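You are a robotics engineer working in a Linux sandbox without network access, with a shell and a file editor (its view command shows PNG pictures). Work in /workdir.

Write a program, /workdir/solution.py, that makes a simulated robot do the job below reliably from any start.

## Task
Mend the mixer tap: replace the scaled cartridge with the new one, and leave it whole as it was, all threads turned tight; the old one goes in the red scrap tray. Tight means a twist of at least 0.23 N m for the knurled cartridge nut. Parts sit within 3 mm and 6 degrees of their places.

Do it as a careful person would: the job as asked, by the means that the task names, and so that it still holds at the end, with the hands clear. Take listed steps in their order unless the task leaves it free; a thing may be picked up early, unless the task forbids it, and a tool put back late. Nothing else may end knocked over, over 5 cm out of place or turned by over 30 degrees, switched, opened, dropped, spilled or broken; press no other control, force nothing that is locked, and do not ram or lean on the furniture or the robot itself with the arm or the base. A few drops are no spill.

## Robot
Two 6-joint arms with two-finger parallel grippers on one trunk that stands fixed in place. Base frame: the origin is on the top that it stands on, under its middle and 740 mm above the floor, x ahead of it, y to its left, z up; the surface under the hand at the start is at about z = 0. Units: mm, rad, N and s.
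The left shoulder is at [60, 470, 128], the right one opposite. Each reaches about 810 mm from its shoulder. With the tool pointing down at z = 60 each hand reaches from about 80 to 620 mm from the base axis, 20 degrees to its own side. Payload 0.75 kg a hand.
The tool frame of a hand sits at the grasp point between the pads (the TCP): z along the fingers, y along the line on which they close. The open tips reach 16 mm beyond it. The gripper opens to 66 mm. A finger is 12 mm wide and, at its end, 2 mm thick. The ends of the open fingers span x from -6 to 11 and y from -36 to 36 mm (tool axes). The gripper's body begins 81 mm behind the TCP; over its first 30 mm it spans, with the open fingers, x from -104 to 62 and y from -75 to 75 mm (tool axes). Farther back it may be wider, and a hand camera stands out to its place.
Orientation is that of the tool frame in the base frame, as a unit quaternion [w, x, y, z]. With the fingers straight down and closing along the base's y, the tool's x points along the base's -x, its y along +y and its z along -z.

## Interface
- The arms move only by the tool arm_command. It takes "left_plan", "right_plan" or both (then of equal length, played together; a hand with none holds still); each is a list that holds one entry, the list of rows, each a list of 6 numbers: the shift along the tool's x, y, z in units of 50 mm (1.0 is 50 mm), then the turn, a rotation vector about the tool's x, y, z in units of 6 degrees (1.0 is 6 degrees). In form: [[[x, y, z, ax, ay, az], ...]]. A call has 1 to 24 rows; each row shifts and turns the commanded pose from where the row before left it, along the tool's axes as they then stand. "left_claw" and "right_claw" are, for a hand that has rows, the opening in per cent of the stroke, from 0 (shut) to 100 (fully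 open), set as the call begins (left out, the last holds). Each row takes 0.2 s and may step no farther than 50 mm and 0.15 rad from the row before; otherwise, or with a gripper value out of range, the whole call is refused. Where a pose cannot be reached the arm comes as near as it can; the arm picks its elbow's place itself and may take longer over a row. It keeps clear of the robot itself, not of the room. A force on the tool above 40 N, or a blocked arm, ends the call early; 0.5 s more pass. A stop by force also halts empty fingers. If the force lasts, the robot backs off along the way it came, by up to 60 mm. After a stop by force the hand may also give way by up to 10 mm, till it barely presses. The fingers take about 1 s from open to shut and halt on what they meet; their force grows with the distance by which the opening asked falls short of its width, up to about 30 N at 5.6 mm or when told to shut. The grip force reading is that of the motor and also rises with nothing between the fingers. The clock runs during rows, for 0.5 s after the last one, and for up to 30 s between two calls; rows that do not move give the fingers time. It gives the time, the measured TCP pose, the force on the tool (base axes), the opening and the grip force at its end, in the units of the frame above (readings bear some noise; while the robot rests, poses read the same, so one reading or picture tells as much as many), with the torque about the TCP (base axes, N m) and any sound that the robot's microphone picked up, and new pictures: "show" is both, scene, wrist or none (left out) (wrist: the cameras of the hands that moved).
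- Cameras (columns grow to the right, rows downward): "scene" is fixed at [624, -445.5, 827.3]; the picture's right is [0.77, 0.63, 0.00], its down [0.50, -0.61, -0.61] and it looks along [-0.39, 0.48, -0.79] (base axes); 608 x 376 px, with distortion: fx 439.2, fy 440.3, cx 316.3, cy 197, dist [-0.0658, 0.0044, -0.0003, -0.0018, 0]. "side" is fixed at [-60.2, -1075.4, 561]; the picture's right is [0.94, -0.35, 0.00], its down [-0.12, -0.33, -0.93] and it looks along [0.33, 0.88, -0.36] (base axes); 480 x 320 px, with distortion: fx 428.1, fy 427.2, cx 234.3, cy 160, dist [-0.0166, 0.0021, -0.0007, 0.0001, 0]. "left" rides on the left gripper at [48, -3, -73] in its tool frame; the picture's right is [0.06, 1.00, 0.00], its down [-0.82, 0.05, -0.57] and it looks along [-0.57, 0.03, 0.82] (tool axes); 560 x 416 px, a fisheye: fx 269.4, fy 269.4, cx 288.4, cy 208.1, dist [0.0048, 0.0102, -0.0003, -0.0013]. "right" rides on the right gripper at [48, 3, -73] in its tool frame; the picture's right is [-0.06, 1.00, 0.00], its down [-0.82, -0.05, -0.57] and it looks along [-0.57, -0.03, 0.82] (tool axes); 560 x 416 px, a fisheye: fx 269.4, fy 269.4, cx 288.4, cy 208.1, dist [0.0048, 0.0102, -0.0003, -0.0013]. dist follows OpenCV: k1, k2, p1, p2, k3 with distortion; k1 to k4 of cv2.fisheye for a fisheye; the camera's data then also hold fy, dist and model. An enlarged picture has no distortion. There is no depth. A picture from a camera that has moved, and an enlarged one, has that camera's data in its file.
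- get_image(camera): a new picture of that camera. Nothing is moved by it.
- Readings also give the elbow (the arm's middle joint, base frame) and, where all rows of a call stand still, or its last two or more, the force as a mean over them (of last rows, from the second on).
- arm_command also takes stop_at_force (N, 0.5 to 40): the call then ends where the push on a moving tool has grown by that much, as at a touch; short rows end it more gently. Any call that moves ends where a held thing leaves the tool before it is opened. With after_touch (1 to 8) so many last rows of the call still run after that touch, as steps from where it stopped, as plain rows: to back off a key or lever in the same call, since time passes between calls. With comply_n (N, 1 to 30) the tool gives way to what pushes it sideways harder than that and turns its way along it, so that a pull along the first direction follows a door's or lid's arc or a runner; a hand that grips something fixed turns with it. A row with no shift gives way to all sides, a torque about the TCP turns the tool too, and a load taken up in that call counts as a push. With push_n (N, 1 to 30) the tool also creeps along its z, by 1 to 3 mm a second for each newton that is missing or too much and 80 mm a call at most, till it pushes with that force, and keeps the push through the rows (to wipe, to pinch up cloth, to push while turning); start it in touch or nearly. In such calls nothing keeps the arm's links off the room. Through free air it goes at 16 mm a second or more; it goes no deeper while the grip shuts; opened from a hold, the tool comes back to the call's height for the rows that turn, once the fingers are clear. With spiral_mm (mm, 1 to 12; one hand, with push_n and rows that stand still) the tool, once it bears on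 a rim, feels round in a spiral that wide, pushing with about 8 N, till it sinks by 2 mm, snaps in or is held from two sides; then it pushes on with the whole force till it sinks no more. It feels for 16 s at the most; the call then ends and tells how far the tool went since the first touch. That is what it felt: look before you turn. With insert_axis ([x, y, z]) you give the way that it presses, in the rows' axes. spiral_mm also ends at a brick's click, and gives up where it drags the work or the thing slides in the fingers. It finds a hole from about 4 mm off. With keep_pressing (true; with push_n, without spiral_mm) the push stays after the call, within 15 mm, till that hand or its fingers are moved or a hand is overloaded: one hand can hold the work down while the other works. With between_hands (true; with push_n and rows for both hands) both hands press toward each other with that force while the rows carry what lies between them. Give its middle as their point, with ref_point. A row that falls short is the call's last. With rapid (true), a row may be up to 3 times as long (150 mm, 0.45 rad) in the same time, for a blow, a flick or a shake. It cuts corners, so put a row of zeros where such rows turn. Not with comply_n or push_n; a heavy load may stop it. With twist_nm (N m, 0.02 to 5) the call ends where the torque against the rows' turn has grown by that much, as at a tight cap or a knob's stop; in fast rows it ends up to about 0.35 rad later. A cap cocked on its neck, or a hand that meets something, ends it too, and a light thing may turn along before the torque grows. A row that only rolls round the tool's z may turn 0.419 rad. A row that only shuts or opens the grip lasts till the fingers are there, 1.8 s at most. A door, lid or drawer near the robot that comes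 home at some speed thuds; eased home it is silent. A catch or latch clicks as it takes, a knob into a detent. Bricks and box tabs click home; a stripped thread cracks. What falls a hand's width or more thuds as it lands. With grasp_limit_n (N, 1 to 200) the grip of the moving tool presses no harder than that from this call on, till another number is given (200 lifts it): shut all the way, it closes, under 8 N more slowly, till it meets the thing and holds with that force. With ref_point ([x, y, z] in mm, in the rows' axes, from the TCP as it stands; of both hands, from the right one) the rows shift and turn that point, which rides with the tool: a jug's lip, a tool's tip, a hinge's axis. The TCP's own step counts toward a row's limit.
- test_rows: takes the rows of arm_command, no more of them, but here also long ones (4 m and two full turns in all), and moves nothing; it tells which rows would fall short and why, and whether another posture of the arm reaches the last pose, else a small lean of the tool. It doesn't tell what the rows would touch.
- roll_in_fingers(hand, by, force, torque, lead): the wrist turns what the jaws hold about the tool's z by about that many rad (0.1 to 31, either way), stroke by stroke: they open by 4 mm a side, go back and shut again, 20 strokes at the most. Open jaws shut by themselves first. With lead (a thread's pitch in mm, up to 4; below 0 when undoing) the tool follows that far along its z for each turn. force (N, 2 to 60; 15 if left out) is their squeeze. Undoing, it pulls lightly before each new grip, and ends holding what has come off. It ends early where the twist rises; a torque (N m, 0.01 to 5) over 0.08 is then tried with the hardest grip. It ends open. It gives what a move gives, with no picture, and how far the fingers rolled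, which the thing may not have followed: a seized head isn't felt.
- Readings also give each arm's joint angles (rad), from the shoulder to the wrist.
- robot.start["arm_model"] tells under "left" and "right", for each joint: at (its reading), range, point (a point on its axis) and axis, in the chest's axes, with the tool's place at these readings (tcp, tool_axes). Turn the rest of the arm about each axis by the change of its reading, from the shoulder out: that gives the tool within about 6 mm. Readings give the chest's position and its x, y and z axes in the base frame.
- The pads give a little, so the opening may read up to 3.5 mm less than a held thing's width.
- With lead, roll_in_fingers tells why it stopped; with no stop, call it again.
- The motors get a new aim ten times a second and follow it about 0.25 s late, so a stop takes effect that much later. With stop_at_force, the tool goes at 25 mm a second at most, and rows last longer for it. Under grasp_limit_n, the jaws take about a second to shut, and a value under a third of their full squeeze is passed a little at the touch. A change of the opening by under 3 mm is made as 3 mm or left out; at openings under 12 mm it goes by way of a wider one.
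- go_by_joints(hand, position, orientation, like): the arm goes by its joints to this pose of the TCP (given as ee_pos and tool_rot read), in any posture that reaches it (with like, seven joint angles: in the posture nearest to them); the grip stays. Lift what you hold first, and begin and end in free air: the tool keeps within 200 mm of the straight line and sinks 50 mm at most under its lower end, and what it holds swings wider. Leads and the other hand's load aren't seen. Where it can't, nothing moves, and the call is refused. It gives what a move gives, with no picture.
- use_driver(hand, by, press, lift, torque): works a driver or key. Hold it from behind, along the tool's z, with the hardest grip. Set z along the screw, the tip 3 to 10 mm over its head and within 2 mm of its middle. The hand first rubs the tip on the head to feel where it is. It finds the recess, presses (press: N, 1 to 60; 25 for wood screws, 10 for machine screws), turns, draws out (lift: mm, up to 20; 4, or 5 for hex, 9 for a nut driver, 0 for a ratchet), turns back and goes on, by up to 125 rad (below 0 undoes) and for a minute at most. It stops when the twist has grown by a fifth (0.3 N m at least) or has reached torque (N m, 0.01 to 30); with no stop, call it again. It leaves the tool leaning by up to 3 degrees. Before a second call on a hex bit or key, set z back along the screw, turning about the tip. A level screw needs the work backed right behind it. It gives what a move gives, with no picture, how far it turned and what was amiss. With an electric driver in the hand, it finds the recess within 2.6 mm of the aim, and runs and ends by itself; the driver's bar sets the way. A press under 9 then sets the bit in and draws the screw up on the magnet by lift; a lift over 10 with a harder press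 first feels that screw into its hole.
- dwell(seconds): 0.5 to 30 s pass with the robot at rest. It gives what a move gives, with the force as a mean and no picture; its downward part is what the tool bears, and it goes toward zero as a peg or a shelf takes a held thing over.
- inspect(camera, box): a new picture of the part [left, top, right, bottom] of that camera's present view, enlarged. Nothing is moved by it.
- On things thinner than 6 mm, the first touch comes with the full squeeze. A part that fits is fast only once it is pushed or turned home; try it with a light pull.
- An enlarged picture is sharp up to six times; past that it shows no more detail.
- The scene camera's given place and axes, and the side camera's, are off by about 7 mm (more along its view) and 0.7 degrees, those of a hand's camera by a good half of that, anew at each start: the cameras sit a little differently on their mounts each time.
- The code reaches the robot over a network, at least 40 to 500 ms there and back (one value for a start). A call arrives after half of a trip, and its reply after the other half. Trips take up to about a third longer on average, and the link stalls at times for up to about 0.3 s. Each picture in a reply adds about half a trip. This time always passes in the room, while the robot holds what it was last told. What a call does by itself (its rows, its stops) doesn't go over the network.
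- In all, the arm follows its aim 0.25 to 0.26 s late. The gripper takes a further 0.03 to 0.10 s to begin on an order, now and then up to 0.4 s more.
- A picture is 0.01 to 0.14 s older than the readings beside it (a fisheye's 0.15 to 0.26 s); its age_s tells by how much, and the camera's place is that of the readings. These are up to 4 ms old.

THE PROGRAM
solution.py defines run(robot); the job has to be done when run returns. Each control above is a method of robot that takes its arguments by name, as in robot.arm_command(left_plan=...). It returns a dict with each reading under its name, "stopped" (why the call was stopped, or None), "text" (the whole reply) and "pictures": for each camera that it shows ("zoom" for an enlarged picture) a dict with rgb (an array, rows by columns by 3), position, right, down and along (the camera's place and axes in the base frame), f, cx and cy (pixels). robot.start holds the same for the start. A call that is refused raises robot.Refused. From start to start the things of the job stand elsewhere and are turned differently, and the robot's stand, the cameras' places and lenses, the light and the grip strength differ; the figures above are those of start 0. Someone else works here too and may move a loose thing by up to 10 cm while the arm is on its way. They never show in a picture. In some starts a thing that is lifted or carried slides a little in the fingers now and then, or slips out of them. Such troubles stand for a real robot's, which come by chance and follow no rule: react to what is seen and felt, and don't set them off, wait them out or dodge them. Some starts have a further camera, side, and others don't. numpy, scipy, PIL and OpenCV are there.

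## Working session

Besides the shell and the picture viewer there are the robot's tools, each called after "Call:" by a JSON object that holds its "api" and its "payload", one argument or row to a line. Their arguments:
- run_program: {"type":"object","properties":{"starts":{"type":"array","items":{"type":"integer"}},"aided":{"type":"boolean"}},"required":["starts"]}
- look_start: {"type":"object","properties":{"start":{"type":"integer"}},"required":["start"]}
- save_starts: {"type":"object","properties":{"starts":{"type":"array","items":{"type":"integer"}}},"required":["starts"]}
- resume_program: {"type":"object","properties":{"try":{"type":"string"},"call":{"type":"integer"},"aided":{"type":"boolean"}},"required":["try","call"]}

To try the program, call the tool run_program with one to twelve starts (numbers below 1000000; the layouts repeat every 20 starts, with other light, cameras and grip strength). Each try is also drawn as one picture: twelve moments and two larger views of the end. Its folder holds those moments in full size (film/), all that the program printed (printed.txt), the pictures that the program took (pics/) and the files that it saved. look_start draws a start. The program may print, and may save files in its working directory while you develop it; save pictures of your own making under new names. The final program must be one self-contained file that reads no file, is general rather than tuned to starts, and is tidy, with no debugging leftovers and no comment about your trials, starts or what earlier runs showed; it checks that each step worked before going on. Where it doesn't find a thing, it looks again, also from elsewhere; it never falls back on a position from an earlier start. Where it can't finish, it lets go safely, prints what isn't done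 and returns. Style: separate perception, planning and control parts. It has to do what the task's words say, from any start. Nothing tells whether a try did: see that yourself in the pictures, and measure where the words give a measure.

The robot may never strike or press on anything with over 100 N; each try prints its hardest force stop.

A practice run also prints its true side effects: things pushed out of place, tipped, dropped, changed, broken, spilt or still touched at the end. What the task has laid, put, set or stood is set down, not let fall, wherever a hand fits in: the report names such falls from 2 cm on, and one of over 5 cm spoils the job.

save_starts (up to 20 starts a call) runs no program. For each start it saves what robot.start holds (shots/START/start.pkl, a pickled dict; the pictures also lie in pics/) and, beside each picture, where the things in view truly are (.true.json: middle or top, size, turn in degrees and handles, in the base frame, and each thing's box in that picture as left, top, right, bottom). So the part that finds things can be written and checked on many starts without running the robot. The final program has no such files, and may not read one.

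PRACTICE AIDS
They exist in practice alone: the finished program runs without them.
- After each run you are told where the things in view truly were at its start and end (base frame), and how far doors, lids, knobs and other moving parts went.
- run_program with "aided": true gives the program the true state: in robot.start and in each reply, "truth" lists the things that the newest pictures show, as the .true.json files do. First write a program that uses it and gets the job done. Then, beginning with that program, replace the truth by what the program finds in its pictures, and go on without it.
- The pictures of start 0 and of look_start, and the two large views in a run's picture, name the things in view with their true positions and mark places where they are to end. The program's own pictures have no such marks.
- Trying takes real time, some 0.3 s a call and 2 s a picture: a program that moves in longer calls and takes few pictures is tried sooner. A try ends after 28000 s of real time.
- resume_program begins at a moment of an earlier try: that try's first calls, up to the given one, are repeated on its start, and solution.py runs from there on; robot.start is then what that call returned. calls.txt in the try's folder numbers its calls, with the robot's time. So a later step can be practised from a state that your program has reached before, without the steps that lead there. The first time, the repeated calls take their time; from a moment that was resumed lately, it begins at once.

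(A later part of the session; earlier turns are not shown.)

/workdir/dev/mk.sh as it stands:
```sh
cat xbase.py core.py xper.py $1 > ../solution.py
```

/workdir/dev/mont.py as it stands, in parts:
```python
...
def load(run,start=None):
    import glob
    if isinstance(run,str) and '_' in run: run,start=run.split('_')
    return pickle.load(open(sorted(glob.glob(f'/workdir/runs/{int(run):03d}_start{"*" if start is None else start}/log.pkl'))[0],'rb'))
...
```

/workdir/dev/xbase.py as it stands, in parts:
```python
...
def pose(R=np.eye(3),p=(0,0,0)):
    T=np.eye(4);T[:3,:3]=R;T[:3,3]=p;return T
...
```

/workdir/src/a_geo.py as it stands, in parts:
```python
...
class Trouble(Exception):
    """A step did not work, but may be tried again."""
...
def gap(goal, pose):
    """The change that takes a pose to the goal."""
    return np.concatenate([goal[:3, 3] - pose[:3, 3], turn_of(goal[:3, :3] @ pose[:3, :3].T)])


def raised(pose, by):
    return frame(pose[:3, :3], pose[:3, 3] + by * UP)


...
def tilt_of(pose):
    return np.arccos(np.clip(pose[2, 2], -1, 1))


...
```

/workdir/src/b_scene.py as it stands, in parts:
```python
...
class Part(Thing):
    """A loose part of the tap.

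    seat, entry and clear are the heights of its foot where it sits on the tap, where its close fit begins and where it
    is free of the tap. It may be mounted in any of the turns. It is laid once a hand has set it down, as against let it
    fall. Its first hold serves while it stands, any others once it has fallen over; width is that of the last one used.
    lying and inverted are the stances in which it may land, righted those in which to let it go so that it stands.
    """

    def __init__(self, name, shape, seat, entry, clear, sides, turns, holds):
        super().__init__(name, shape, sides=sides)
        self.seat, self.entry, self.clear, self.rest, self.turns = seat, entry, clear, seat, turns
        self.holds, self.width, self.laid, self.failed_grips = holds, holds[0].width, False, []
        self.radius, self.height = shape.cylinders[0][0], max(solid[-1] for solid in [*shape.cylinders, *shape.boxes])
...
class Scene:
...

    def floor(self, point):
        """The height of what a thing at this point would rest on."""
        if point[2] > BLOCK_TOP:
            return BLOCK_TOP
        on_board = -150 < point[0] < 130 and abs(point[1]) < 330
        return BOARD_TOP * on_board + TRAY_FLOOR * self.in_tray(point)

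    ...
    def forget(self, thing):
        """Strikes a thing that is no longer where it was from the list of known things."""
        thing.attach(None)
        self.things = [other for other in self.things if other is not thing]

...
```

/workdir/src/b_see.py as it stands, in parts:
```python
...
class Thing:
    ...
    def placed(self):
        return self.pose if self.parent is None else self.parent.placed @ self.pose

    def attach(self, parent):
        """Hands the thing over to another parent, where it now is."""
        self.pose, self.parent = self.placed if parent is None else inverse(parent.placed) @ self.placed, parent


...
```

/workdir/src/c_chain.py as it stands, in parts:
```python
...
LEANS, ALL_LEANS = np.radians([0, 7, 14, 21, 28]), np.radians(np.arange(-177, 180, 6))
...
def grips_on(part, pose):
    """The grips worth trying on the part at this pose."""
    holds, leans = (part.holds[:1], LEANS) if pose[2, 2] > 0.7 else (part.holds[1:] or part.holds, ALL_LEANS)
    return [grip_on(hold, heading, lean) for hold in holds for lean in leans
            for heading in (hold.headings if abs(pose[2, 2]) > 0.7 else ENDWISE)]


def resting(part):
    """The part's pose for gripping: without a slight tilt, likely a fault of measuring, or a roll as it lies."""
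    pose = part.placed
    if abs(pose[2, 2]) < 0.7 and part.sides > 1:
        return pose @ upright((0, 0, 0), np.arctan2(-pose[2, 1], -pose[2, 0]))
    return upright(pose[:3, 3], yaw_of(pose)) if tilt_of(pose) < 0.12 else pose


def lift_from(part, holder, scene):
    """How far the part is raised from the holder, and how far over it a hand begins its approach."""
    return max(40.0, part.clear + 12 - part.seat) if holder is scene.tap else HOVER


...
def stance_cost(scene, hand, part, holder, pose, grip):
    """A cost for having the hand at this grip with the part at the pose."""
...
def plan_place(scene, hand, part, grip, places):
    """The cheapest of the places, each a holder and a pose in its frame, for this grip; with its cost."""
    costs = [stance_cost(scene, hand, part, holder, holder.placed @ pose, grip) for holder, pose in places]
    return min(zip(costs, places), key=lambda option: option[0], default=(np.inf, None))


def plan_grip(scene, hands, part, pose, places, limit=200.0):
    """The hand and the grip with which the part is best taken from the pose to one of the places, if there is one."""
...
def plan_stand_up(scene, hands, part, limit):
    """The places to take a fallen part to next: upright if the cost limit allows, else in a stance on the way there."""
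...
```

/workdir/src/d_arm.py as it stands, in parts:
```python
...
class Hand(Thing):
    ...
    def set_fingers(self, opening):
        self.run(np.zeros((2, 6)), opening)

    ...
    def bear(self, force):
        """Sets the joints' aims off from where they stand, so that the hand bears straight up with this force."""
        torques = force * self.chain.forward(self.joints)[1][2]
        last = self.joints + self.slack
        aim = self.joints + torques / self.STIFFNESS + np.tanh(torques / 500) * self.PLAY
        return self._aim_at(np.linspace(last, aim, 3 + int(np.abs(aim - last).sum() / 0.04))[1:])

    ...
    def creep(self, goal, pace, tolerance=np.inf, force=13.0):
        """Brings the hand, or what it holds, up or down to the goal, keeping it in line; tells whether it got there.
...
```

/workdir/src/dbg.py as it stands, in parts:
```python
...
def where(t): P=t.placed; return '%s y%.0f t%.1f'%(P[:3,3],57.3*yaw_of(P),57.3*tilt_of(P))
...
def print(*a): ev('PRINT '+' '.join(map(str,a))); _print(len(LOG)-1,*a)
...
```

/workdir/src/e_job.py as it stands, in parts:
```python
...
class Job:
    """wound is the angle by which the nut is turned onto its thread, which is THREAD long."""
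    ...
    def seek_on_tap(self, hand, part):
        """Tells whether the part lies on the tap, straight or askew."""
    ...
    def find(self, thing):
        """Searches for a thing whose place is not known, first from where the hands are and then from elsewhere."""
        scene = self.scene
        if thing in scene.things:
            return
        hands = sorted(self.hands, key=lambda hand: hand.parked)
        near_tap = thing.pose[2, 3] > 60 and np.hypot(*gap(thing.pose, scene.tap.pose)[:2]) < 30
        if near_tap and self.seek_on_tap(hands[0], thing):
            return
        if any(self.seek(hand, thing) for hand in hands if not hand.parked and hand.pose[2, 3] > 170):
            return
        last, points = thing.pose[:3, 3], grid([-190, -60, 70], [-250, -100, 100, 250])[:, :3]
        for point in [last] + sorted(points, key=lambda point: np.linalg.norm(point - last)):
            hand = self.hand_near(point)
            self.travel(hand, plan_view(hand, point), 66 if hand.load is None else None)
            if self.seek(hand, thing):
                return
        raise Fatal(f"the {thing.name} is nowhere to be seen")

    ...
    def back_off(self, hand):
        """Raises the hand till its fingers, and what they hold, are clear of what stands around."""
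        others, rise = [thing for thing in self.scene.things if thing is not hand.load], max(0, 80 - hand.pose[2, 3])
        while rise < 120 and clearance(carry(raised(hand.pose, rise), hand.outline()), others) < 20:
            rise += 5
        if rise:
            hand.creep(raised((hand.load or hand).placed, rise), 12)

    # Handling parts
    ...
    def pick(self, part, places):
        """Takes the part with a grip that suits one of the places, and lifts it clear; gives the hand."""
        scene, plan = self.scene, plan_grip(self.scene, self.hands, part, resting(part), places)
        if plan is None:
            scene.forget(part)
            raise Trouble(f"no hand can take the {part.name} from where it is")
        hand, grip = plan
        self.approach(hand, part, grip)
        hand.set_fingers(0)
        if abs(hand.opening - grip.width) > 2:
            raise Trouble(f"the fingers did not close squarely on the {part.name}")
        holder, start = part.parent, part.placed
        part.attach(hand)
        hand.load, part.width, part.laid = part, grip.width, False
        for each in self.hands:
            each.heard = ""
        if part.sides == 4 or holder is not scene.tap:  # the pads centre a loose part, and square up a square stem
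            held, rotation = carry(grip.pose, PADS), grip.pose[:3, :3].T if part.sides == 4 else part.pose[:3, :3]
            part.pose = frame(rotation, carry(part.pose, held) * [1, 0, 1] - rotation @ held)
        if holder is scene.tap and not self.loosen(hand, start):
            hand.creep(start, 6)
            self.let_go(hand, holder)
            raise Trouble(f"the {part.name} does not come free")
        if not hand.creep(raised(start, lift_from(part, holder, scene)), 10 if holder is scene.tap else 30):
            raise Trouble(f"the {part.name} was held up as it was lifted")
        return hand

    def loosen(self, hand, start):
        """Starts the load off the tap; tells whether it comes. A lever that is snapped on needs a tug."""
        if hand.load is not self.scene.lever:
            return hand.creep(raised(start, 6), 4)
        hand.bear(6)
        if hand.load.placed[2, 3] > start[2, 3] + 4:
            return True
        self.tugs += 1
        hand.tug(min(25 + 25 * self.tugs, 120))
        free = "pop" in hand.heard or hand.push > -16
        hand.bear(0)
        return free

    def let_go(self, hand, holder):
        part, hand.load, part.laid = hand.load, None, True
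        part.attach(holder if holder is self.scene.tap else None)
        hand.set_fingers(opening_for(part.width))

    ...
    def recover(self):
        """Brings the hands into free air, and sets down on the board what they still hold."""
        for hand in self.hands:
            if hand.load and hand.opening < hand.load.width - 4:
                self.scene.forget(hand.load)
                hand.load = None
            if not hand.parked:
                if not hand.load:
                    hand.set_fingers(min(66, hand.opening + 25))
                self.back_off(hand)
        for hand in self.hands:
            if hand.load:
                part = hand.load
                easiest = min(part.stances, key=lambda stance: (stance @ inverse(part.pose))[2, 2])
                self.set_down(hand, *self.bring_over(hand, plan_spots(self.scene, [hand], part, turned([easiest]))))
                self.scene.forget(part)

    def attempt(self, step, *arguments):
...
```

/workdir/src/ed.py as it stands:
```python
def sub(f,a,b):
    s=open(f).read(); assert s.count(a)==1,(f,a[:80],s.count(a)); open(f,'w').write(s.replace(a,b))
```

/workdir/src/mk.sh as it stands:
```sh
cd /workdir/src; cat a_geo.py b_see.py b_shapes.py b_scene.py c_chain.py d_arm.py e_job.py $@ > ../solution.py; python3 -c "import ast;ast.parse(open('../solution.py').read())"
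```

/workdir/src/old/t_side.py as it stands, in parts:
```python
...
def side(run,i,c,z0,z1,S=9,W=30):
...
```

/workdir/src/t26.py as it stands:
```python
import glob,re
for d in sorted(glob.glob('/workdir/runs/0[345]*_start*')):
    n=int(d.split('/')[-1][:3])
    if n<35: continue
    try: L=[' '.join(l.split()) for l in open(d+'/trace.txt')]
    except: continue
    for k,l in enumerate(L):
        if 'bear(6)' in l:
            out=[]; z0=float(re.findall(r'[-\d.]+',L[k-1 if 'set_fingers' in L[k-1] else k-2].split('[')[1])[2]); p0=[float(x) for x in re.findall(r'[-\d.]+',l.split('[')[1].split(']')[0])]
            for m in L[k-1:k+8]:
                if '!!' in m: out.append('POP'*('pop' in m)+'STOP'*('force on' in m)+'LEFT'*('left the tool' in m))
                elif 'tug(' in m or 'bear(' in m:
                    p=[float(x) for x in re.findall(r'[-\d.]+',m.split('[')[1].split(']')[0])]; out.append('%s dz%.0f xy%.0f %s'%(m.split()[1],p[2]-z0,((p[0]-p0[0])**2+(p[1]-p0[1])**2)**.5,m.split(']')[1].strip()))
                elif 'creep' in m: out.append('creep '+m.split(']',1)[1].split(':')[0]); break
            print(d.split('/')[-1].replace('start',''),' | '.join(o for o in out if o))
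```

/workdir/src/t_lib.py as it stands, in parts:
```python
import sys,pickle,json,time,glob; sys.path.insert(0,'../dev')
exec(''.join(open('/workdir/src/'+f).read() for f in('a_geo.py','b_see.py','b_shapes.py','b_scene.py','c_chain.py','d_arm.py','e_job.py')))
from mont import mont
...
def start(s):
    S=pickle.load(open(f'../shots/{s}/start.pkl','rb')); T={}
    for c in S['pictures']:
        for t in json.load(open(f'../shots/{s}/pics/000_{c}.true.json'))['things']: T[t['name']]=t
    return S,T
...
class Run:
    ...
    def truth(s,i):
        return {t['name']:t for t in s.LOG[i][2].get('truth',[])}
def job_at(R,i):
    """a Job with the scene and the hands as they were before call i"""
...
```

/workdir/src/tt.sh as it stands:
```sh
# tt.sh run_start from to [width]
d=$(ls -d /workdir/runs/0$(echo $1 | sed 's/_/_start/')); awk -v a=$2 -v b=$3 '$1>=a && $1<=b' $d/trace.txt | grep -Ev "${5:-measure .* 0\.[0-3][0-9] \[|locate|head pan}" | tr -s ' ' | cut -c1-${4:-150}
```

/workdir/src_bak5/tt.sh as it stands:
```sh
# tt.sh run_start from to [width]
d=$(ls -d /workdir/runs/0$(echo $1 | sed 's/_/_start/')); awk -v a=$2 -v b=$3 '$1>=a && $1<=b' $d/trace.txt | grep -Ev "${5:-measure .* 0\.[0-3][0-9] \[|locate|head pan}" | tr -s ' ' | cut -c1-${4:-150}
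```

```bash
cd /workdir/src; python3 - <<'EOF'
from ed import sub
sub('e_job.py','''        holder, start = part.parent, part.placed
        part.attach(hand)
''','''        holder, start, before = part.parent, part.placed, part.pose
        part.attach(hand)
''')
sub('e_job.py','''        if holder is scene.tap and not self.loosen(hand, start):
            hand.creep(start, 6)
            self.let_go(hand, holder)
            raise Trouble(f"the {part.name} does not come free")
        if not hand.creep(raised(start, lift_from(part, holder, scene)), 10 if holder is scene.tap else 30):
            raise Trouble(f"the {part.name} was held up as it was lifted")
        return hand
''','''        loose, pace = (self.loosen(hand, start), 10) if holder is scene.tap else (True, 30)
        if loose and hand.creep(raised(start, lift_from(part, holder, scene)), pace):
            return hand
        hand.creep(raised(part.placed, start[2, 3] - part.placed[2, 3]), 6)
        self.let_go(hand, holder)
        part.pose = before
        raise Trouble(f"the {part.name} does not come free")
''')
sub('e_job.py','''        free = "pop" in hand.heard or hand.push > -16
        hand.bear(0)
        return free
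''','''        hand.bear(0)
        return "pop" in hand.heard or hand.load.placed[2, 3] > start[2, 3] + 25
''')
sub('e_job.py','''        """Raises the hand till its fingers, and what they hold, are clear of what stands around."""''','''        """Raises the hand till it, and what it holds, is clear of what stands around; tells whether it got there."""''')
sub('e_job.py','''        if rise:
            hand.creep(raised((hand.load or hand).placed, rise), 12)
''','''        return not rise or hand.creep(raised((hand.load or hand).placed, rise), 12)
''')
sub('e_job.py','''        near_tap = thing.pose[2, 3] > 60 and np.hypot(*gap(thing.pose, scene.tap.pose)[:2]) < 30
        if near_tap and self.seek_on_tap(hands[0], thing):
''','''        if scene.over_tap(thing) and self.seek_on_tap(hands[0], thing):
''')
sub('b_scene.py','''    def floor(self, point):''','''    def over_tap(self, thing):
        return thing.placed[2, 3] > 60 and np.hypot(*gap(thing.placed, self.tap.pose)[:2]) < 30

    def floor(self, point):''')
sub('e_job.py','''        """Brings the hands into free air, and sets down on the board what they still hold."""
        for hand in self.hands:
            if hand.load and hand.opening < hand.load.width - 4:
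                self.scene.forget(hand.load)
                hand.load = None
            if not hand.parked:
                if not hand.load:
                    hand.set_fingers(min(66, hand.opening + 25))
                self.back_off(hand)
''','''        """Brings the hands into free air and sets down what they still hold. What sticks on the tap is left there."""
        for hand in self.hands:
            part = hand.load
            if part and (hand.opening < part.width - 4 or not self.back_off(hand) and self.scene.over_tap(part)):
                self.scene.forget(part)
                hand.load = None
            if not hand.parked and not hand.load:
                hand.set_fingers(min(66, hand.opening + 25))
                self.back_off(hand)
''')
sub('c_chain.py','(part.holds[1:] or part.holds, ALL_LEANS)','(part.holds, ALL_LEANS)')
sub('b_scene.py','Its first hold serves while it stands, any others once it has fallen over;','Of its holds only the first serves while it stands on its foot;')
EOF
sed -n 8,20p b_scene.py; ls ../runs/050_*/log.pkl
cat > t27.py <<'EOF'
from t_lib import *
for n,i in [('50_114',35),('50_117',129),('50_112',81)]:
    try: R=Run(n)
    except Exception as e: print(n,'no log'); continue
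    J=job_at(R,i); sc=J.scene; p=sc.lever; t0=time.process_time(); out=n
    if p not in sc.things:
        S=[e for e in R.EV if e[0]==i-1 and 'found' in e[1]][0][2]; p.pose,p.parent=S['lever'][0],None; sc.things.append(p)
    for k in range(4):
        if tilt_of(p.pose)<1.4: break
        places=plan_stand_up(sc,J.hands,p,70+30*k); pose=resting(p); plan=plan_grip(sc,J.hands,p,pose,places)
        if plan is None: out+=' NONE %d'%len(places); continue
        h,g=plan; c=stance_cost(sc,h,p,None,pose,g); c2,(ho,po)=plan_place(sc,h,p,g,places); p.pose=ho.placed@po
        out+=f'| {h.side[0]} w{g.width} {180-57.3*tilt_of(pose@g.pose):.0f}>{180-57.3*tilt_of(p.pose@g.pose):.0f}deg c{c:.0f}+{c2:.0f} -> t{57.3*tilt_of(p.pose):.0f} {p.pose[:2,3].round()}'
    print(out,'cpu %.0f'%(time.process_time()-t0),flush=True)
EOF
python3 t27.py
```

```text
class Part(Thing):
    """A loose part of the tap.

    seat, entry and clear are the heights of its foot where it sits on the tap, where its close fit begins and where it
    is free of the tap. It may be mounted in any of the turns. It is laid once a hand has set it down, as against let it
    fall. Of its holds only the first serves while it stands on its foot; width is that of the last one used.
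    lying and inverted are the stances in which it may land, righted those in which to let it go so that it stands.
    """

    def __init__(self, name, shape, seat, entry, clear, sides, turns, holds):
        super().__init__(name, shape, sides=sides)
../runs/050_start110/log.pkl
../runs/050_start111/log.pkl
../runs/050_start112/log.pkl
../runs/050_start113/log.pkl
../runs/050_start114/log.pkl
../runs/050_start115/log.pkl
../runs/050_start117/log.pkl
50_114 NONE 0| l w39 3>3deg c1+0 -> t180 [ 80. 300.]| l w17.5 39>86deg c26+31 -> t55 [ 80. 300.] cpu 151
50_117| l w39 9>9deg c0+1 -> t180 [-40. 280.]| l w17.5 39>86deg c9+13 -> t55 [-40. 280.] cpu 92
50_112| l w7.5 36>36deg c34+1 -> t90 [-34. 270.]| l w7.5 6>50deg c0+1 -> t40 [-40. 280.] cpu 50
```

```bash
cd /workdir/src; sh tt.sh 50_111 169 300 150 | grep -E "approach|travel|PRINT|set_fingers\(|!!"; sh tt.sh 50_112 80 146 150 | grep -E "approach|travel|PRINT|set_fingers\(0|!!|creep.*False"
```

```text
169 PRINT DROP [-66. 245. 20.] tilt 180
170 travel(left hand,[-75.4 156.4 200. ],66) miss [-0.2 -0.8 0.4 0. -0.1 -0.5] q [ 1.32 -0.04 1.72 -0.03 1.48 -0.01]
176 travel(left hand,[-60. 100. 200.],66) miss [ 1.6 1.2 1.2 -0.4 -0.1 0.2] q [ 1.33 0.16 1.46 -0.04 1.54 -0.02]
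181 PRINT found [-44.4 224. 31. ] y0 t180.0
181 approach(left hand,lever,w18 z[-0.5 0. 0.8])
182 travel(left hand,[-88.2 262.8 79.4],42.5) miss [-1.4 4.8 -1.9 1.4 0.2 0.6] q [1.11 0.11 2.06 0.17 1.51 0.28]
193 set_fingers(0) -> 17.2 at [-89.8 260.1 25.2]
197 travel(left hand,[-140.2 300. 80.2]) miss [-0.7 2.5 -2.1 1. 0.4 0.5] q [ 0.98 -0.21 2.44 0.45 1.3 0.72]
206 set_fingers(42.5) -> 41.9 at [-141.2 300. 25.6]
212 approach(left hand,lever,w18 z[0.6 0. 0.8])
214 travel(left hand,[-155.2 301.4 78.9],42.5) miss [ 1.1 0.3 -4.1 1.2 -0.2 0.1] q [ 2.15 -0.22 2.51 -0.64 1.32 -0.71]
227 PRINT Trouble: the fingers were held up on their way round the lever
228 set_fingers(66) -> 66.0 at [-156.2 299.3 25.7]
233 approach(left hand,lever,w18 z[ 0.7 -0. 0.7])
235 travel(left hand,[-151.1 300.9 82.3],42.5) miss [ 0.9 -0.2 -1. 0. -0.2 0. ] q [ 2.18 -0.15 2.5 -0.68 1.36 2.49]
246 set_fingers(0) -> 17.2 at [-151. 301.1 27.9]
249 travel(left hand,[-140. 265.2 82.6]) miss [ 1.5 -0.7 1.2 -0.7 -0.1 0.5] q [ 1.9 0.11 2.2 -0.52 1.53 2.59]
258 set_fingers(42.5) -> 42.2 at [-143.1 263.9 27.2]
263 approach(left hand,lever,w18 z[0.6 0. 0.8])
265 travel(left hand,[-147.9 263. 78.7],42.5) miss [-0.2 0.7 0.3 0. -0.1 -0.1] q [ 1.89 0.05 2.22 -0.48 1.45 -0.57]
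276 set_fingers(0) -> 17.2 at [-146.9 262.7 23.9]
280 travel(left hand,[-111.2 282. 144.4]) miss [-0.3 0.4 -0.5 -0.2 0.3 0. ] q [ 1.95 0.3 2.18 -0.79 2.02 2.69]
289 set_fingers(42.5) -> 41.9 at [-112.9 282.4 89.2]
294 travel(left hand,[-33.6 189.3 200. ],66) miss [ 0.6 -0.7 1.2 -0.3 -0.5 0.1] q [ 1.3 0.17 1.54 -0.24 1.89 -0. ]
298 PRINT STOOD [-104. 294. 20.] tilt 0
298 approach(left hand,lever,w39 z[ 0.5 0.1 -0.9])
300 travel(left hand,[-78.1 301.6 86.9],64) miss [-0.8 -0.6 -0.6 0.3 -0.1 0.2] q [ 1.53 -0.2 2.38 -0.44 1.3 2.36]
80 PRINT found [-46. 132.8 29. ] y64 t90.0
80 approach(left hand,lever,w8 z[-0.7 -0.7 0. ])
82 travel(left hand,[-49.1 95.4 87.7],32.5) miss [-0.4 0. 1.5 0.1 -0.3 0.1] q [ 0.73 0.21 1.95 0.73 1.04 -1.86]
93 set_fingers(0) -> 16.7 at [-48.7 93.6 32.4]
93 PRINT Trouble: the fingers did not close squarely on the lever
99 approach(left hand,lever,w8 z[-0.6 -0.8 0. ])
100 travel(left hand,[-48.7 92.7 87.9],32.5) miss [-1.4 -0.8 -0. 0.4 -0.1 0.1] q [ 0.77 0.2 1.9 0.61 1.04 -1.75]
113 creep [-45.8 90.4 32.9] False: 0.9/17/1.0 0.7/12/1.0 0.6/7/1.3 0.8/4/1.4 1.1/4/1.4[F12] 1.2/4/1.8[F17]
113 PRINT Trouble: the fingers were held up on their way round the lever
118 approach(left hand,lever,w8 z[-0.6 -0.8 0. ])
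120 travel(left hand,[-42.2 94.2 84.9],32.5) miss [ 0.2 -0.1 -2.3 0.2 -0.2 -0.2] q [0.76 0.26 1.82 0.58 1.14 1.28]
123 PRINT Trouble: the lever is not where it was
126 travel(left hand,[-36.1 127.6 200. ],66) miss [ 0.4 -0.7 -0.7 -0.3 0. 0.2] q [ 0.96 0.08 1.57 -0.03 1.49 0.02]
129 approach(left hand,lever,w8 z[-0.1 -1. 0. ])
129 PRINT Trouble: the left hand has no free way to its goal
130 approach(left hand,lever,w8 z[-0.1 -1. 0. ])
130 PRINT Trouble: the left hand has no free way to its goal
131 approach(left hand,lever,w8 z[-0.8 -0.6 0. ])
133 travel(left hand,[-46.1 91.7 87.3],32.5) miss [-0.1 -0.4 -0.7 0.2 0. 0.1] q [ 0.69 0.31 1.83 0.76 1.23 -2.08]
145 creep [-45.6 92.2 32.3] False: 0.5/18/0.3 0.2/12/0.2 0.1/5/0.3 0.9/2/0.4 0.8/2/0.6[F13]
145 PRINT Trouble: the fingers were held up on their way round the lever
146 PRINT FATAL too many tries [-53. 97. 25.] tilt 90
```

```bash
cd /workdir/src; python3 - <<'EOF'
from t_lib import *
R=Run('50_111'); last=None
for i,l in enumerate(R.LOG):
    t=R.truth(i).get('new cartridge')
    if t:
        c=np.round(t['centre'])
        if last is None or np.abs(c-last).max()>3: print(i,l[0],c,t.get('tilt'))
        last=c
        if 120<i<185: print('   seen',i,end='')
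print([e[:2] for e in R.EV if 'DROP' in e[1]])
EOF
cat > x9.py <<'EOF'

# practice harness: takes the lever off and snaps it on again, several times
def test(s):
    sc=s.scene
    try:
        s.attempt(s.survey); s.attempt(s.find,sc.tray); s.attempt(s.find,sc.new)
        for k in range(4):
            s.tugs=0; s.attempt(s.take_off,sc.lever); print('OFF tugs',s.tugs,'tap',where(sc.tap)); s.attempt(s.put_on,sc.lever); s.attempt(s.press_home)
    except Fatal as e: print('FATAL',e)
    s.attempt(s.withdraw)
Job.run=test
EOF
sh mk.sh dbg.py x9.py; awk 'length>120{print FILENAME": "FNR}' a_geo.py b_*.py c_chain.py d_arm.py e_job.py; python3 t13.py quick | head -1
```

```text
0 start [207. 204.  38.] 0
   seen 121   seen 122   seen 123   seen 124   seen 125   seen 126   seen 127   seen 128   seen 129   seen 130   seen 131   seen 132   seen 133   seen 134   seen 135   seen 136   seen 137   seen 138   seen 139   seen 140   seen 141   seen 142   seen 143   seen 144145 arm_command [451. 354.  13.] 90
   seen 145146 dwell [588. 311.  12.] 90
   seen 146   seen 147   seen 148   seen 149   seen 150   seen 151   seen 152   seen 153   seen 154   seen 155   seen 156   seen 157   seen 158   seen 159   seen 160   seen 161   seen 162   seen 163   seen 164   seen 165   seen 166   seen 167   seen 168   seen 169   seen 170   seen 171   seen 172   seen 173   seen 174   seen 175   seen 176   seen 177   seen 178   seen 179   seen 180   seen 181   seen 182   seen 183   seen 184[(32, 'PRINT DROP [-130.  177.   20.] tilt 0'), (54, 'PRINT DROP [-98. 216.  20.] tilt 180'), (147, 'PRINT DROP [-57. 187.  20.] tilt 0'), (169, 'PRINT DROP [-66. 245.  20.] tilt 180')]
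failed []
```

Call:
{"api": "run_program", "payload": {
  "starts": [115,95,107,113],
  "aided": true
}}

```text
start 115: the program ran to its end; ended at 790 s after 555 calls; force stops 8, the hardest at 40 N; side effects: none; picture: runs/051_start115/film.png
truly, at the start (base frame, mm): new cartridge middle [415.0, -1.0, 38.0], turned 121.0 degrees; cartridge cover middle [320.0, 30.0, 124.0], turned -90.0 degrees; mixer lever middle [291.0, 30.0, 156.0], turned -90.0 degrees; mixer scrap top [255.0, -175.0, 13.0], turned -90.0 degrees; basin mixer tap middle [292.0, 30.0, 63.0], turned -90.0 degrees; red scrap tray middle [255.0, -175.0, 20.0], turned -90.0 degrees; grey work board middle [310.0, 30.0, 11.0], turned -90.0 degrees; tap leaflet middle [585.0, 49.0, 133.0], turned -92.0 degrees
truly, at the end (base frame, mm): new cartridge middle [419.0, -1.0, 38.0], turned 118.0 degrees; cartridge cover middle [354.0, 17.0, 124.0], turned -99.0 degrees; mixer lever middle [324.0, 22.0, 156.0], turned -100.0 degrees; mixer scrap top [255.0, -175.0, 13.0], turned -90.0 degrees; red scrap tray middle [255.0, -175.0, 20.0], turned -90.0 degrees
52 Trouble: the lever does not come free
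96 OFF tugs 2 tap [ 5.  -4.8  0. ] y-2 t0.0
190 Trouble: the lever does not come free
230 OFF tugs 2 tap [11.4 -7.4  0. ] y-4 t0.0
309 Trouble: the lever does not come free
351 OFF tugs 2 tap [13.9 -7.1  0. ] y-6 t0.0
426 Trouble: the lever does not come free
447 Trouble: the lever does not come free
489 OFF tugs 3 tap [ 26.5 -11.    0. ] y-7 t0.0
calls 556 pics 98 clock 790.4 real 1411 cpu 79

start 95: the program ran to its end; ended at 535 s after 401 calls; force stops 1, the hardest at 40 N; side effects: none; picture: runs/051_start95/film.png
truly, at the start (base frame, mm): new cartridge middle [415.0, -1.0, 38.0], turned 121.0 degrees; cartridge cover middle [320.0, 30.0, 124.0], turned -90.0 degrees; mixer lever middle [291.0, 30.0, 156.0], turned -90.0 degrees; mixer scrap top [255.0, -175.0, 13.0], turned -90.0 degrees; basin mixer tap middle [292.0, 30.0, 63.0], turned -90.0 degrees; red scrap tray middle [255.0, -175.0, 20.0], turned -90.0 degrees; grey work board middle [310.0, 30.0, 11.0], turned -90.0 degrees; tap leaflet middle [585.0, 49.0, 133.0], turned -92.0 degrees
truly, at the end (base frame, mm): new cartridge middle [415.0, -1.0, 38.0], turned 121.0 degrees; cartridge cover middle [322.0, 31.0, 124.0], turned -91.0 degrees; mixer lever middle [293.0, 31.0, 156.0], turned -90.0 degrees; mixer scrap top [255.0, -175.0, 13.0], turned -90.0 degrees; red scrap tray middle [255.0, -175.0, 20.0], turned -90.0 degrees
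45 OFF tugs 1 tap [ 0.3 -0.7  0. ] y-0 t0.0
143 OFF tugs 1 tap [1.2 0.  0. ] y-1 t0.0
242 OFF tugs 0 tap [1.6 0.2 0. ] y-0 t0.0
337 OFF tugs 1 tap [1.5 0.4 0. ] y-0 t0.0
calls 402 pics 72 clock 534.4 real 993 cpu 46

start 107: the program ran to its end; ended at 550 s after 452 calls; force stops 4, the hardest at 40 N; side effects: none; picture: runs/051_start107/film.png
truly, at the start (base frame, mm): new cartridge middle [414.0, 66.0, 38.0], turned -7.0 degrees; cartridge cover middle [320.0, 30.0, 124.0], turned -90.0 degrees; mixer lever middle [291.0, 30.0, 156.0], turned -90.0 degrees; mixer scrap top [255.0, -175.0, 13.0], turned -90.0 degrees; basin mixer tap middle [292.0, 30.0, 63.0], turned -90.0 degrees; red scrap tray middle [255.0, -175.0, 20.0], turned -90.0 degrees; grey work board middle [310.0, 30.0, 11.0], turned -90.0 degrees; tap leaflet middle [574.0, 52.0, 133.0], turned -93.0 degrees
truly, at the end (base frame, mm): new cartridge middle [414.0, 66.0, 38.0], turned -7.0 degrees; cartridge cover middle [330.0, 26.0, 124.0], turned -96.0 degrees; mixer lever middle [301.0, 28.0, 156.0], turned -93.0 degrees; mixer scrap top [255.0, -175.0, 13.0], turned -90.0 degrees; red scrap tray middle [255.0, -175.0, 20.0], turned -90.0 degrees; tap leaflet middle [574.0, 52.0, 133.0], turned -93.0 degrees
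44 OFF tugs 1 tap [ 0.2 -1.8  0. ] y-1 t0.0
147 OFF tugs 1 tap [2.8 0.4 0. ] y-1 t0.0
162 Trouble: the lever slipped out of the fingers
266 OFF tugs 1 tap [4.4 2.  0. ] y-2 t0.0
350 Trouble: the lever does not come free
389 OFF tugs 2 tap [ 8.8 -0.5  0. ] y-4 t0.0
calls 453 pics 77 clock 549.6 real 1010 cpu 54

start 113: the program ran to its end; ended at 522 s after 407 calls; force stops 1, the hardest at 40 N; side effects: none; picture: runs/051_start113/film.png
truly, at the start (base frame, mm): new cartridge middle [410.0, 56.0, 38.0], turned 136.0 degrees; cartridge cover middle [320.0, 30.0, 124.0], turned -90.0 degrees; mixer lever middle [291.0, 30.0, 156.0], turned -90.0 degrees; mixer scrap top [255.0, -175.0, 13.0], turned -90.0 degrees; basin mixer tap middle [292.0, 30.0, 63.0], turned -90.0 degrees; red scrap tray middle [255.0, -175.0, 20.0], turned -90.0 degrees; grey work board middle [310.0, 30.0, 11.0], turned -90.0 degrees; tap leaflet middle [581.0, 38.0, 133.0], turned -90.0 degrees
truly, at the end (base frame, mm): new cartridge middle [410.0, 56.0, 38.0], turned 136.0 degrees; cartridge cover middle [324.0, 30.0, 124.0], turned -95.0 degrees; mixer lever middle [296.0, 31.0, 156.0], turned -93.0 degrees; mixer scrap top [255.0, -175.0, 13.0], turned -90.0 degrees; red scrap tray middle [255.0, -175.0, 20.0], turned -90.0 degrees
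41 OFF tugs 1 tap [ 1.  -0.3  0. ] y-0 t0.0
145 OFF tugs 1 tap [ 2.4 -0.2  0. ] y-1 t0.0
243 OFF tugs 1 tap [ 3.7 -0.1  0. ] y-2 t0.0
337 OFF tugs 1 tap [ 4. -1.  0.] y-3 t0.0
calls 408 pics 69 clock 522.0 real 950 cpu 40
```

```bash
cd /workdir/src; python3 t26.py | grep ^051 | cut -c1-140; sh tt.sh 51_115 44 96 170 "measure .* 0\.[0-3][0-9] \[|head pan|recognise|locate z"; sh tt.sh 51_107 150 175 170
```

```text
051_107 bear(6) dz-0 xy0 F-18 | POPSTOP | tug(50) dz14 xy2  | bear(0) dz14 xy2 F5 | creep  True
051_107 bear(6) dz-0 xy0 F-9 | POP | tug(50) dz13 xy5  | STOP | bear(0) dz12 xy3 F7 | creep  True
051_107 bear(6) dz0 xy0 F-16 | POP | tug(50) dz59 xy6  | bear(0) dz60 xy5 F-2 | creep  True
051_107 bear(6) dz0 xy0 F-7 | tug(50) dz4 xy3  | STOP | bear(0) dz3 xy5 F6 | creep  False
051_107 bear(6) dz-0 xy0 F1 | POPSTOP | tug(75) dz27 xy12  | bear(0) dz27 xy11 F1 | creep  True
051_113 bear(6) dz0 xy0 F-16 | POPSTOP | tug(50) dz17 xy5  | bear(0) dz17 xy5 F1 | creep  True
051_113 bear(6) dz0 xy0 F-17 | POP | tug(50) dz51 xy5  | bear(0) dz58 xy4 F-0 | creep  True
051_113 bear(6) dz0 xy0 F-12 | POP | tug(50) dz54 xy7  | bear(0) dz56 xy7 F2 | creep  True
051_113 bear(6) dz0 xy0 F-19 | POP | tug(50) dz57 xy7  | bear(0) dz58 xy7 F3 | creep  True
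051_115 bear(6) dz0 xy0 F-10 | STOP | tug(50) dz2 xy5  | bear(0) dz2 xy5 F0 | creep  True
051_115 bear(6) dz0 xy0 F-9 | POPSTOP | tug(75) dz12 xy5  | bear(0) dz12 xy5 F3 | creep  True
051_115 bear(6) dz0 xy0 F-8 | tug(50) dz3 xy4  | bear(0) dz3 xy4 F-3 | creep  False
051_115 bear(6) dz1 xy0 F-24 | POPSTOP | tug(75) dz28 xy12  | bear(0) dz27 xy12 F3 | creep  True
051_115 bear(6) dz0 xy0 F-13 | STOP | tug(50) dz0 xy2  | bear(0) dz0 xy2 F3 | creep  True
051_115 bear(6) dz0 xy0 F-10 | POPSTOP | tug(75) dz15 xy6  | bear(0) dz15 xy6 F2 | creep  True
051_115 bear(6) dz0 xy0 F-14 | tug(50) dz10 xy8  | bear(0) dz1 xy7 F-11 | creep  True
051_115 STOP | bear(6) dz0 xy0 F8 | tug(75) dz10 xy7  | bear(0) dz1 xy7 F-4 | creep  True
051_115 bear(6) dz0 xy0 F2 | POPSTOP | tug(100) dz12 xy5  | bear(0) dz10 xy5 F4 | creep  True
051_95 bear(6) dz0 xy0 F-8 | POP | tug(50) dz57 xy7  | bear(0) dz57 xy8 F0 | creep  True
051_95 bear(6) dz0 xy0 F-17 | POP | tug(50) dz56 xy8  | bear(0) dz56 xy8 F-1 | creep  True
051_95 POP | bear(6) dz5 xy0 F-7 | creep  True
051_95 bear(6) dz0 xy0 F-6 | POP | tug(50) dz22 xy8  | bear(0) dz27 xy8 F1 | creep  True
51 creep [ 4.4 -4.5 144.7] True: 0.0/2/0.0 0.0/2/0.1 0.1/2/0.1 0.1/2/0.1 0.2/2/0.2 0.2/2/0.2 0.3/2/0.3 0.2/2/0.3 0.2/2/0.3 0.2/2/0.4 0.2/2/0.4 0.2/2/0.5[F9] 0.2/2/0.5 0.2
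52 set_fingers(64) -> 64.2 at [ 6.9 -6.5 158.2]
52 PRINT Trouble: the lever does not come free
52 recover()
53 set_fingers(66) -> 64.2 at [ 6.8 -6.6 158. ]
58 creep [ 6.8 -6.6 203. ] True: 0.0/-45/0.0 2.0/-39/0.5 0.7/-27/0.6 1.8/-12/1.3 2.5/-3/0.6 0.9/3/0.4
58 move(lever)
58 pick(lever)
58 approach(left hand,lever,w39 z[ 0.1 -0. -1. ])
59 travel(left hand,[ 2.4 -1. 207.5],64) miss [-1.5 1.5 1.1 0.6 0.4 -0. ] q [ 1.09 0.49 0.96 -0.1 1.55 0.88]
62 locate W b 0.99/148 t 0.28/117 d[-1.3 -0.6 0.3 0.3 -0.2 -0. ] tap [ 0.9 -3.5] -3.1
62 follow_tap(camera)
62 measure tap 0.79 [ 3.2 -5.1 0. ] y-1 t0.0 d[0.3 0.4 0. 0. 0. 2.6]
62 = [ 3.2 -5.1 0. ] y-1 t0.0
62 locate W b 1.00/143 t 0.77/301 d[ 0.8 0.5 -0.1 -0. 0.3 -0.1] tap [ 3.8 -4.5] -1.6
62 measure lever 0.75 [ 4.6 -4.6 144.4] y-2 t1.1 d[ 0.3 -0. -0.4 -0. -0.7 -0.3]
64 creep [ 6.4 -5.1 185.2] True: 4.1/21/1.8 3.2/5/0.6 0.6/-2/1.4
66 measure lever 0.77 [ 4.8 -4.5 144.4] y-2 t1.0 d[ 0.1 0.1 0.1 -0. 0. 0. ]
71 creep [ 6.6 -5. 167.2] True: 0.4/15/1.3 1.2/10/1.3 1.0/6/1.3 1.0/-0/1.0 1.0/-0/1.0 0.2/0/1.2
72 set_fingers(0) -> 38.1 at [ 6.3 -4.7 166.4]
73 bear(6) [ 6.2 -4.7 166.6] F-9
74 !! heard: pop | stopped in row 1 (left hand): the force on the tool passed its limit at 40 N (the readings are from after the stop); the commanded pose is now the meas
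74 tug(75) [ 8.4 -9.7 178.2]
75 bear(0) [ 8.5 -9.2 177.9] F3
79 creep [ 4.8 -4.5 184.4] True: 5.5/-29/1.9 1.5/-22/0.6 0.1/-14/0.3 1.5/-5/0.3 0.3/10/0.9[F-10]
81 travel(left hand,[ 62. 159.7 85.9]) miss [-1.1 1.8 1.5 -0.1 0.1 -0.4] q [ 0.77 0.23 1.77 -0.08 0.97 0.61]
84 locate W b 0.97/28 t 0.89/117 d[-0.3 -0.2 -1.1 -0.1 -0.3 -0. ] tap [ 5. -4.8] -2.3
84 measure lever 0.72 [ 60.9 158.2 60.1] y0 t1.1 d[ 0.2 0.5 0.3 -0.1 1.5 -0. ] inhand [2.9 0.3 8.5]
86 creep [ 60. 160. 23.] True: 2.0/37/1.1 2.6/14/0.3 0.7/-0/0.5
89 creep [ 60. 160. 8.5] True: 0.7/14/0.5 1.3/8/0.4 0.8/2/0.4 1.0/1/0.4
90 set_fingers(64) -> 64.2 at [ 60.6 160.2 30.3]
93 creep [ 60.6 160.2 48.3] True: 0.0/-18/0.0 1.9/-12/0.3 1.4/-3/1.2 0.9/1/1.6
94 creep [ 61.4 159.9 86.2] True: 0.0/-37/0.0 2.4/-1/0.4
96 measure lever 0.75 [ 59.4 159.7 9. ] y-0 t0.4 d[ 0.1 -0.9 0. -0. 0. -0.5]
96 PRINT OFF tugs 2 tap [ 5. -4.8 0. ] y-2 t0.0
96 stand_up(lever)
96 move(lever)
96 pick(lever)
96 approach(left hand,lever,w39 z[ 0.1 -0.1 -1. ])
151 measure lever 0.86 [ 60.4 161. 8.4] y-0 t0.4 d[ 0.3 0.4 0. -0. 0. -0.8]
154 creep [ 62.1 160.1 49.2] True: 2.3/38/0.9 2.5/22/0.8 1.0/2/0.5 0.8/-2/0.6
156 measure lever 0.82 [ 60.2 161.2 8.4] y-0 t0.4 d[-0.2 0.2 0. -0. -0. -0.1]
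159 creep [ 61.9 160.3 31.2] True: 0.6/16/0.5 1.3/11/0.4 0.3/5/0.8 0.7/-2/0.8
160 set_fingers(0) -> 39.1 at [ 61.2 160.9 29.1]
162 !! stopped in row 1 (left hand): the held thing left the tool; the commanded pose is now the measured one
162 creep [ 60.2 161.2 63.4] exc: 0.2/-55/0.0 1.2/-25/1.8
162 PRINT Trouble: the lever slipped out of the fingers
162 recover()
163 set_fingers(25) -> 25.0 at [ 59.7 162.7 60. ]
166 creep [ 59.7 162.7 80. ] True: 0.0/-20/0.0 0.4/-11/0.7 1.1/-2/0.2 1.1/-0/0.0
166 stand_up(lever)
167 travel(left hand,[ 59.4 162.7 200. ],66) miss [-0.1 0. 2. 0. -0.2 -0.1] q [ 0.72 0.25 1.34 -0.04 1.6 0.09]
167 seek(left hand,lever)
170 measure lever 0.89 [ 63.4 156. 9. ] y8 t0.0 d[-1.4 -0.9 0. 0. 0. 2. ]
170 measure lever 0.95 [ 63.4 156. 9. ] y7 t0.0 d[ 1. 0.2 0. 0. 0. -4.5]
170 measure lever 0.95 [ 63.4 156. 9. ] y7 t0.0 d[ 0.4 -0. 0. 0. 0. 6.9]
170 measure lever 0.47 [ 59.8 175.2 29. ] y13 t90.0 d[0. 0. 0. 0. 0. 0.]
170 measure lever 0.42 [ 65.9 175.4 29. ] y1 t90.0 d[0. 0. 0. 0. 0. 0.]
170 measure lever 0.47 [ 58.4 171.9 29. ] y18 t90.0 d[0. 0. 0. 0. 0. 0.]
170 measure lever 0.70 [ 66.9 154.4 31. ] y0 t180.0 d[ 2. -0.5 0. 0. 0. 1.8]
170 measure lever 0.67 [ 63.1 156.3 31. ] y180 t180.0 d[-1.3 0.5 0. 0. 0. -1.3]
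170 measure lever 0.68 [ 63.1 156.3 31. ] y-166 t180.0 d[-1.3 0. 0. 0. 0. 21.5]
170 recognise(camera,lever) [ 42. 168. 25.] True
170 move(lever)
170 pick(lever)
170 approach(left hand,lever,w39 z[ 0.1 -0.1 -1. ])
171 travel(left hand,[ 65.1 155.3 86.8],64) miss [-2.8 1.7 -5.8 0.4 0.5 0.4] q [ 0.74 0.28 1.67 -0.09 1.12 0.44]
174 measure lever 0.84 [ 63.1 156.5 9. ] y7 t0.0 d[-0.3 0.5 0. 0. 0. -0.2]
```

```bash
cd /workdir/src; python3 - <<'EOF'
from ed import sub
sub('e_job.py','hand.creep(raised(part.placed, start[2, 3] - part.placed[2, 3]), 6)','hand.creep(raised(part.placed, min(0, start[2, 3] + 4 - part.placed[2, 3])), 6)')
EOF
sh mk.sh dbg.py; python3 t13.py quick | head -1; rm -rf ../src_bak6; cp -r ../src ../src_bak6; df -h /workdir | tail -1
```

```text
failed []
/dev/vda        252G  5.6G   76G   7% /
```

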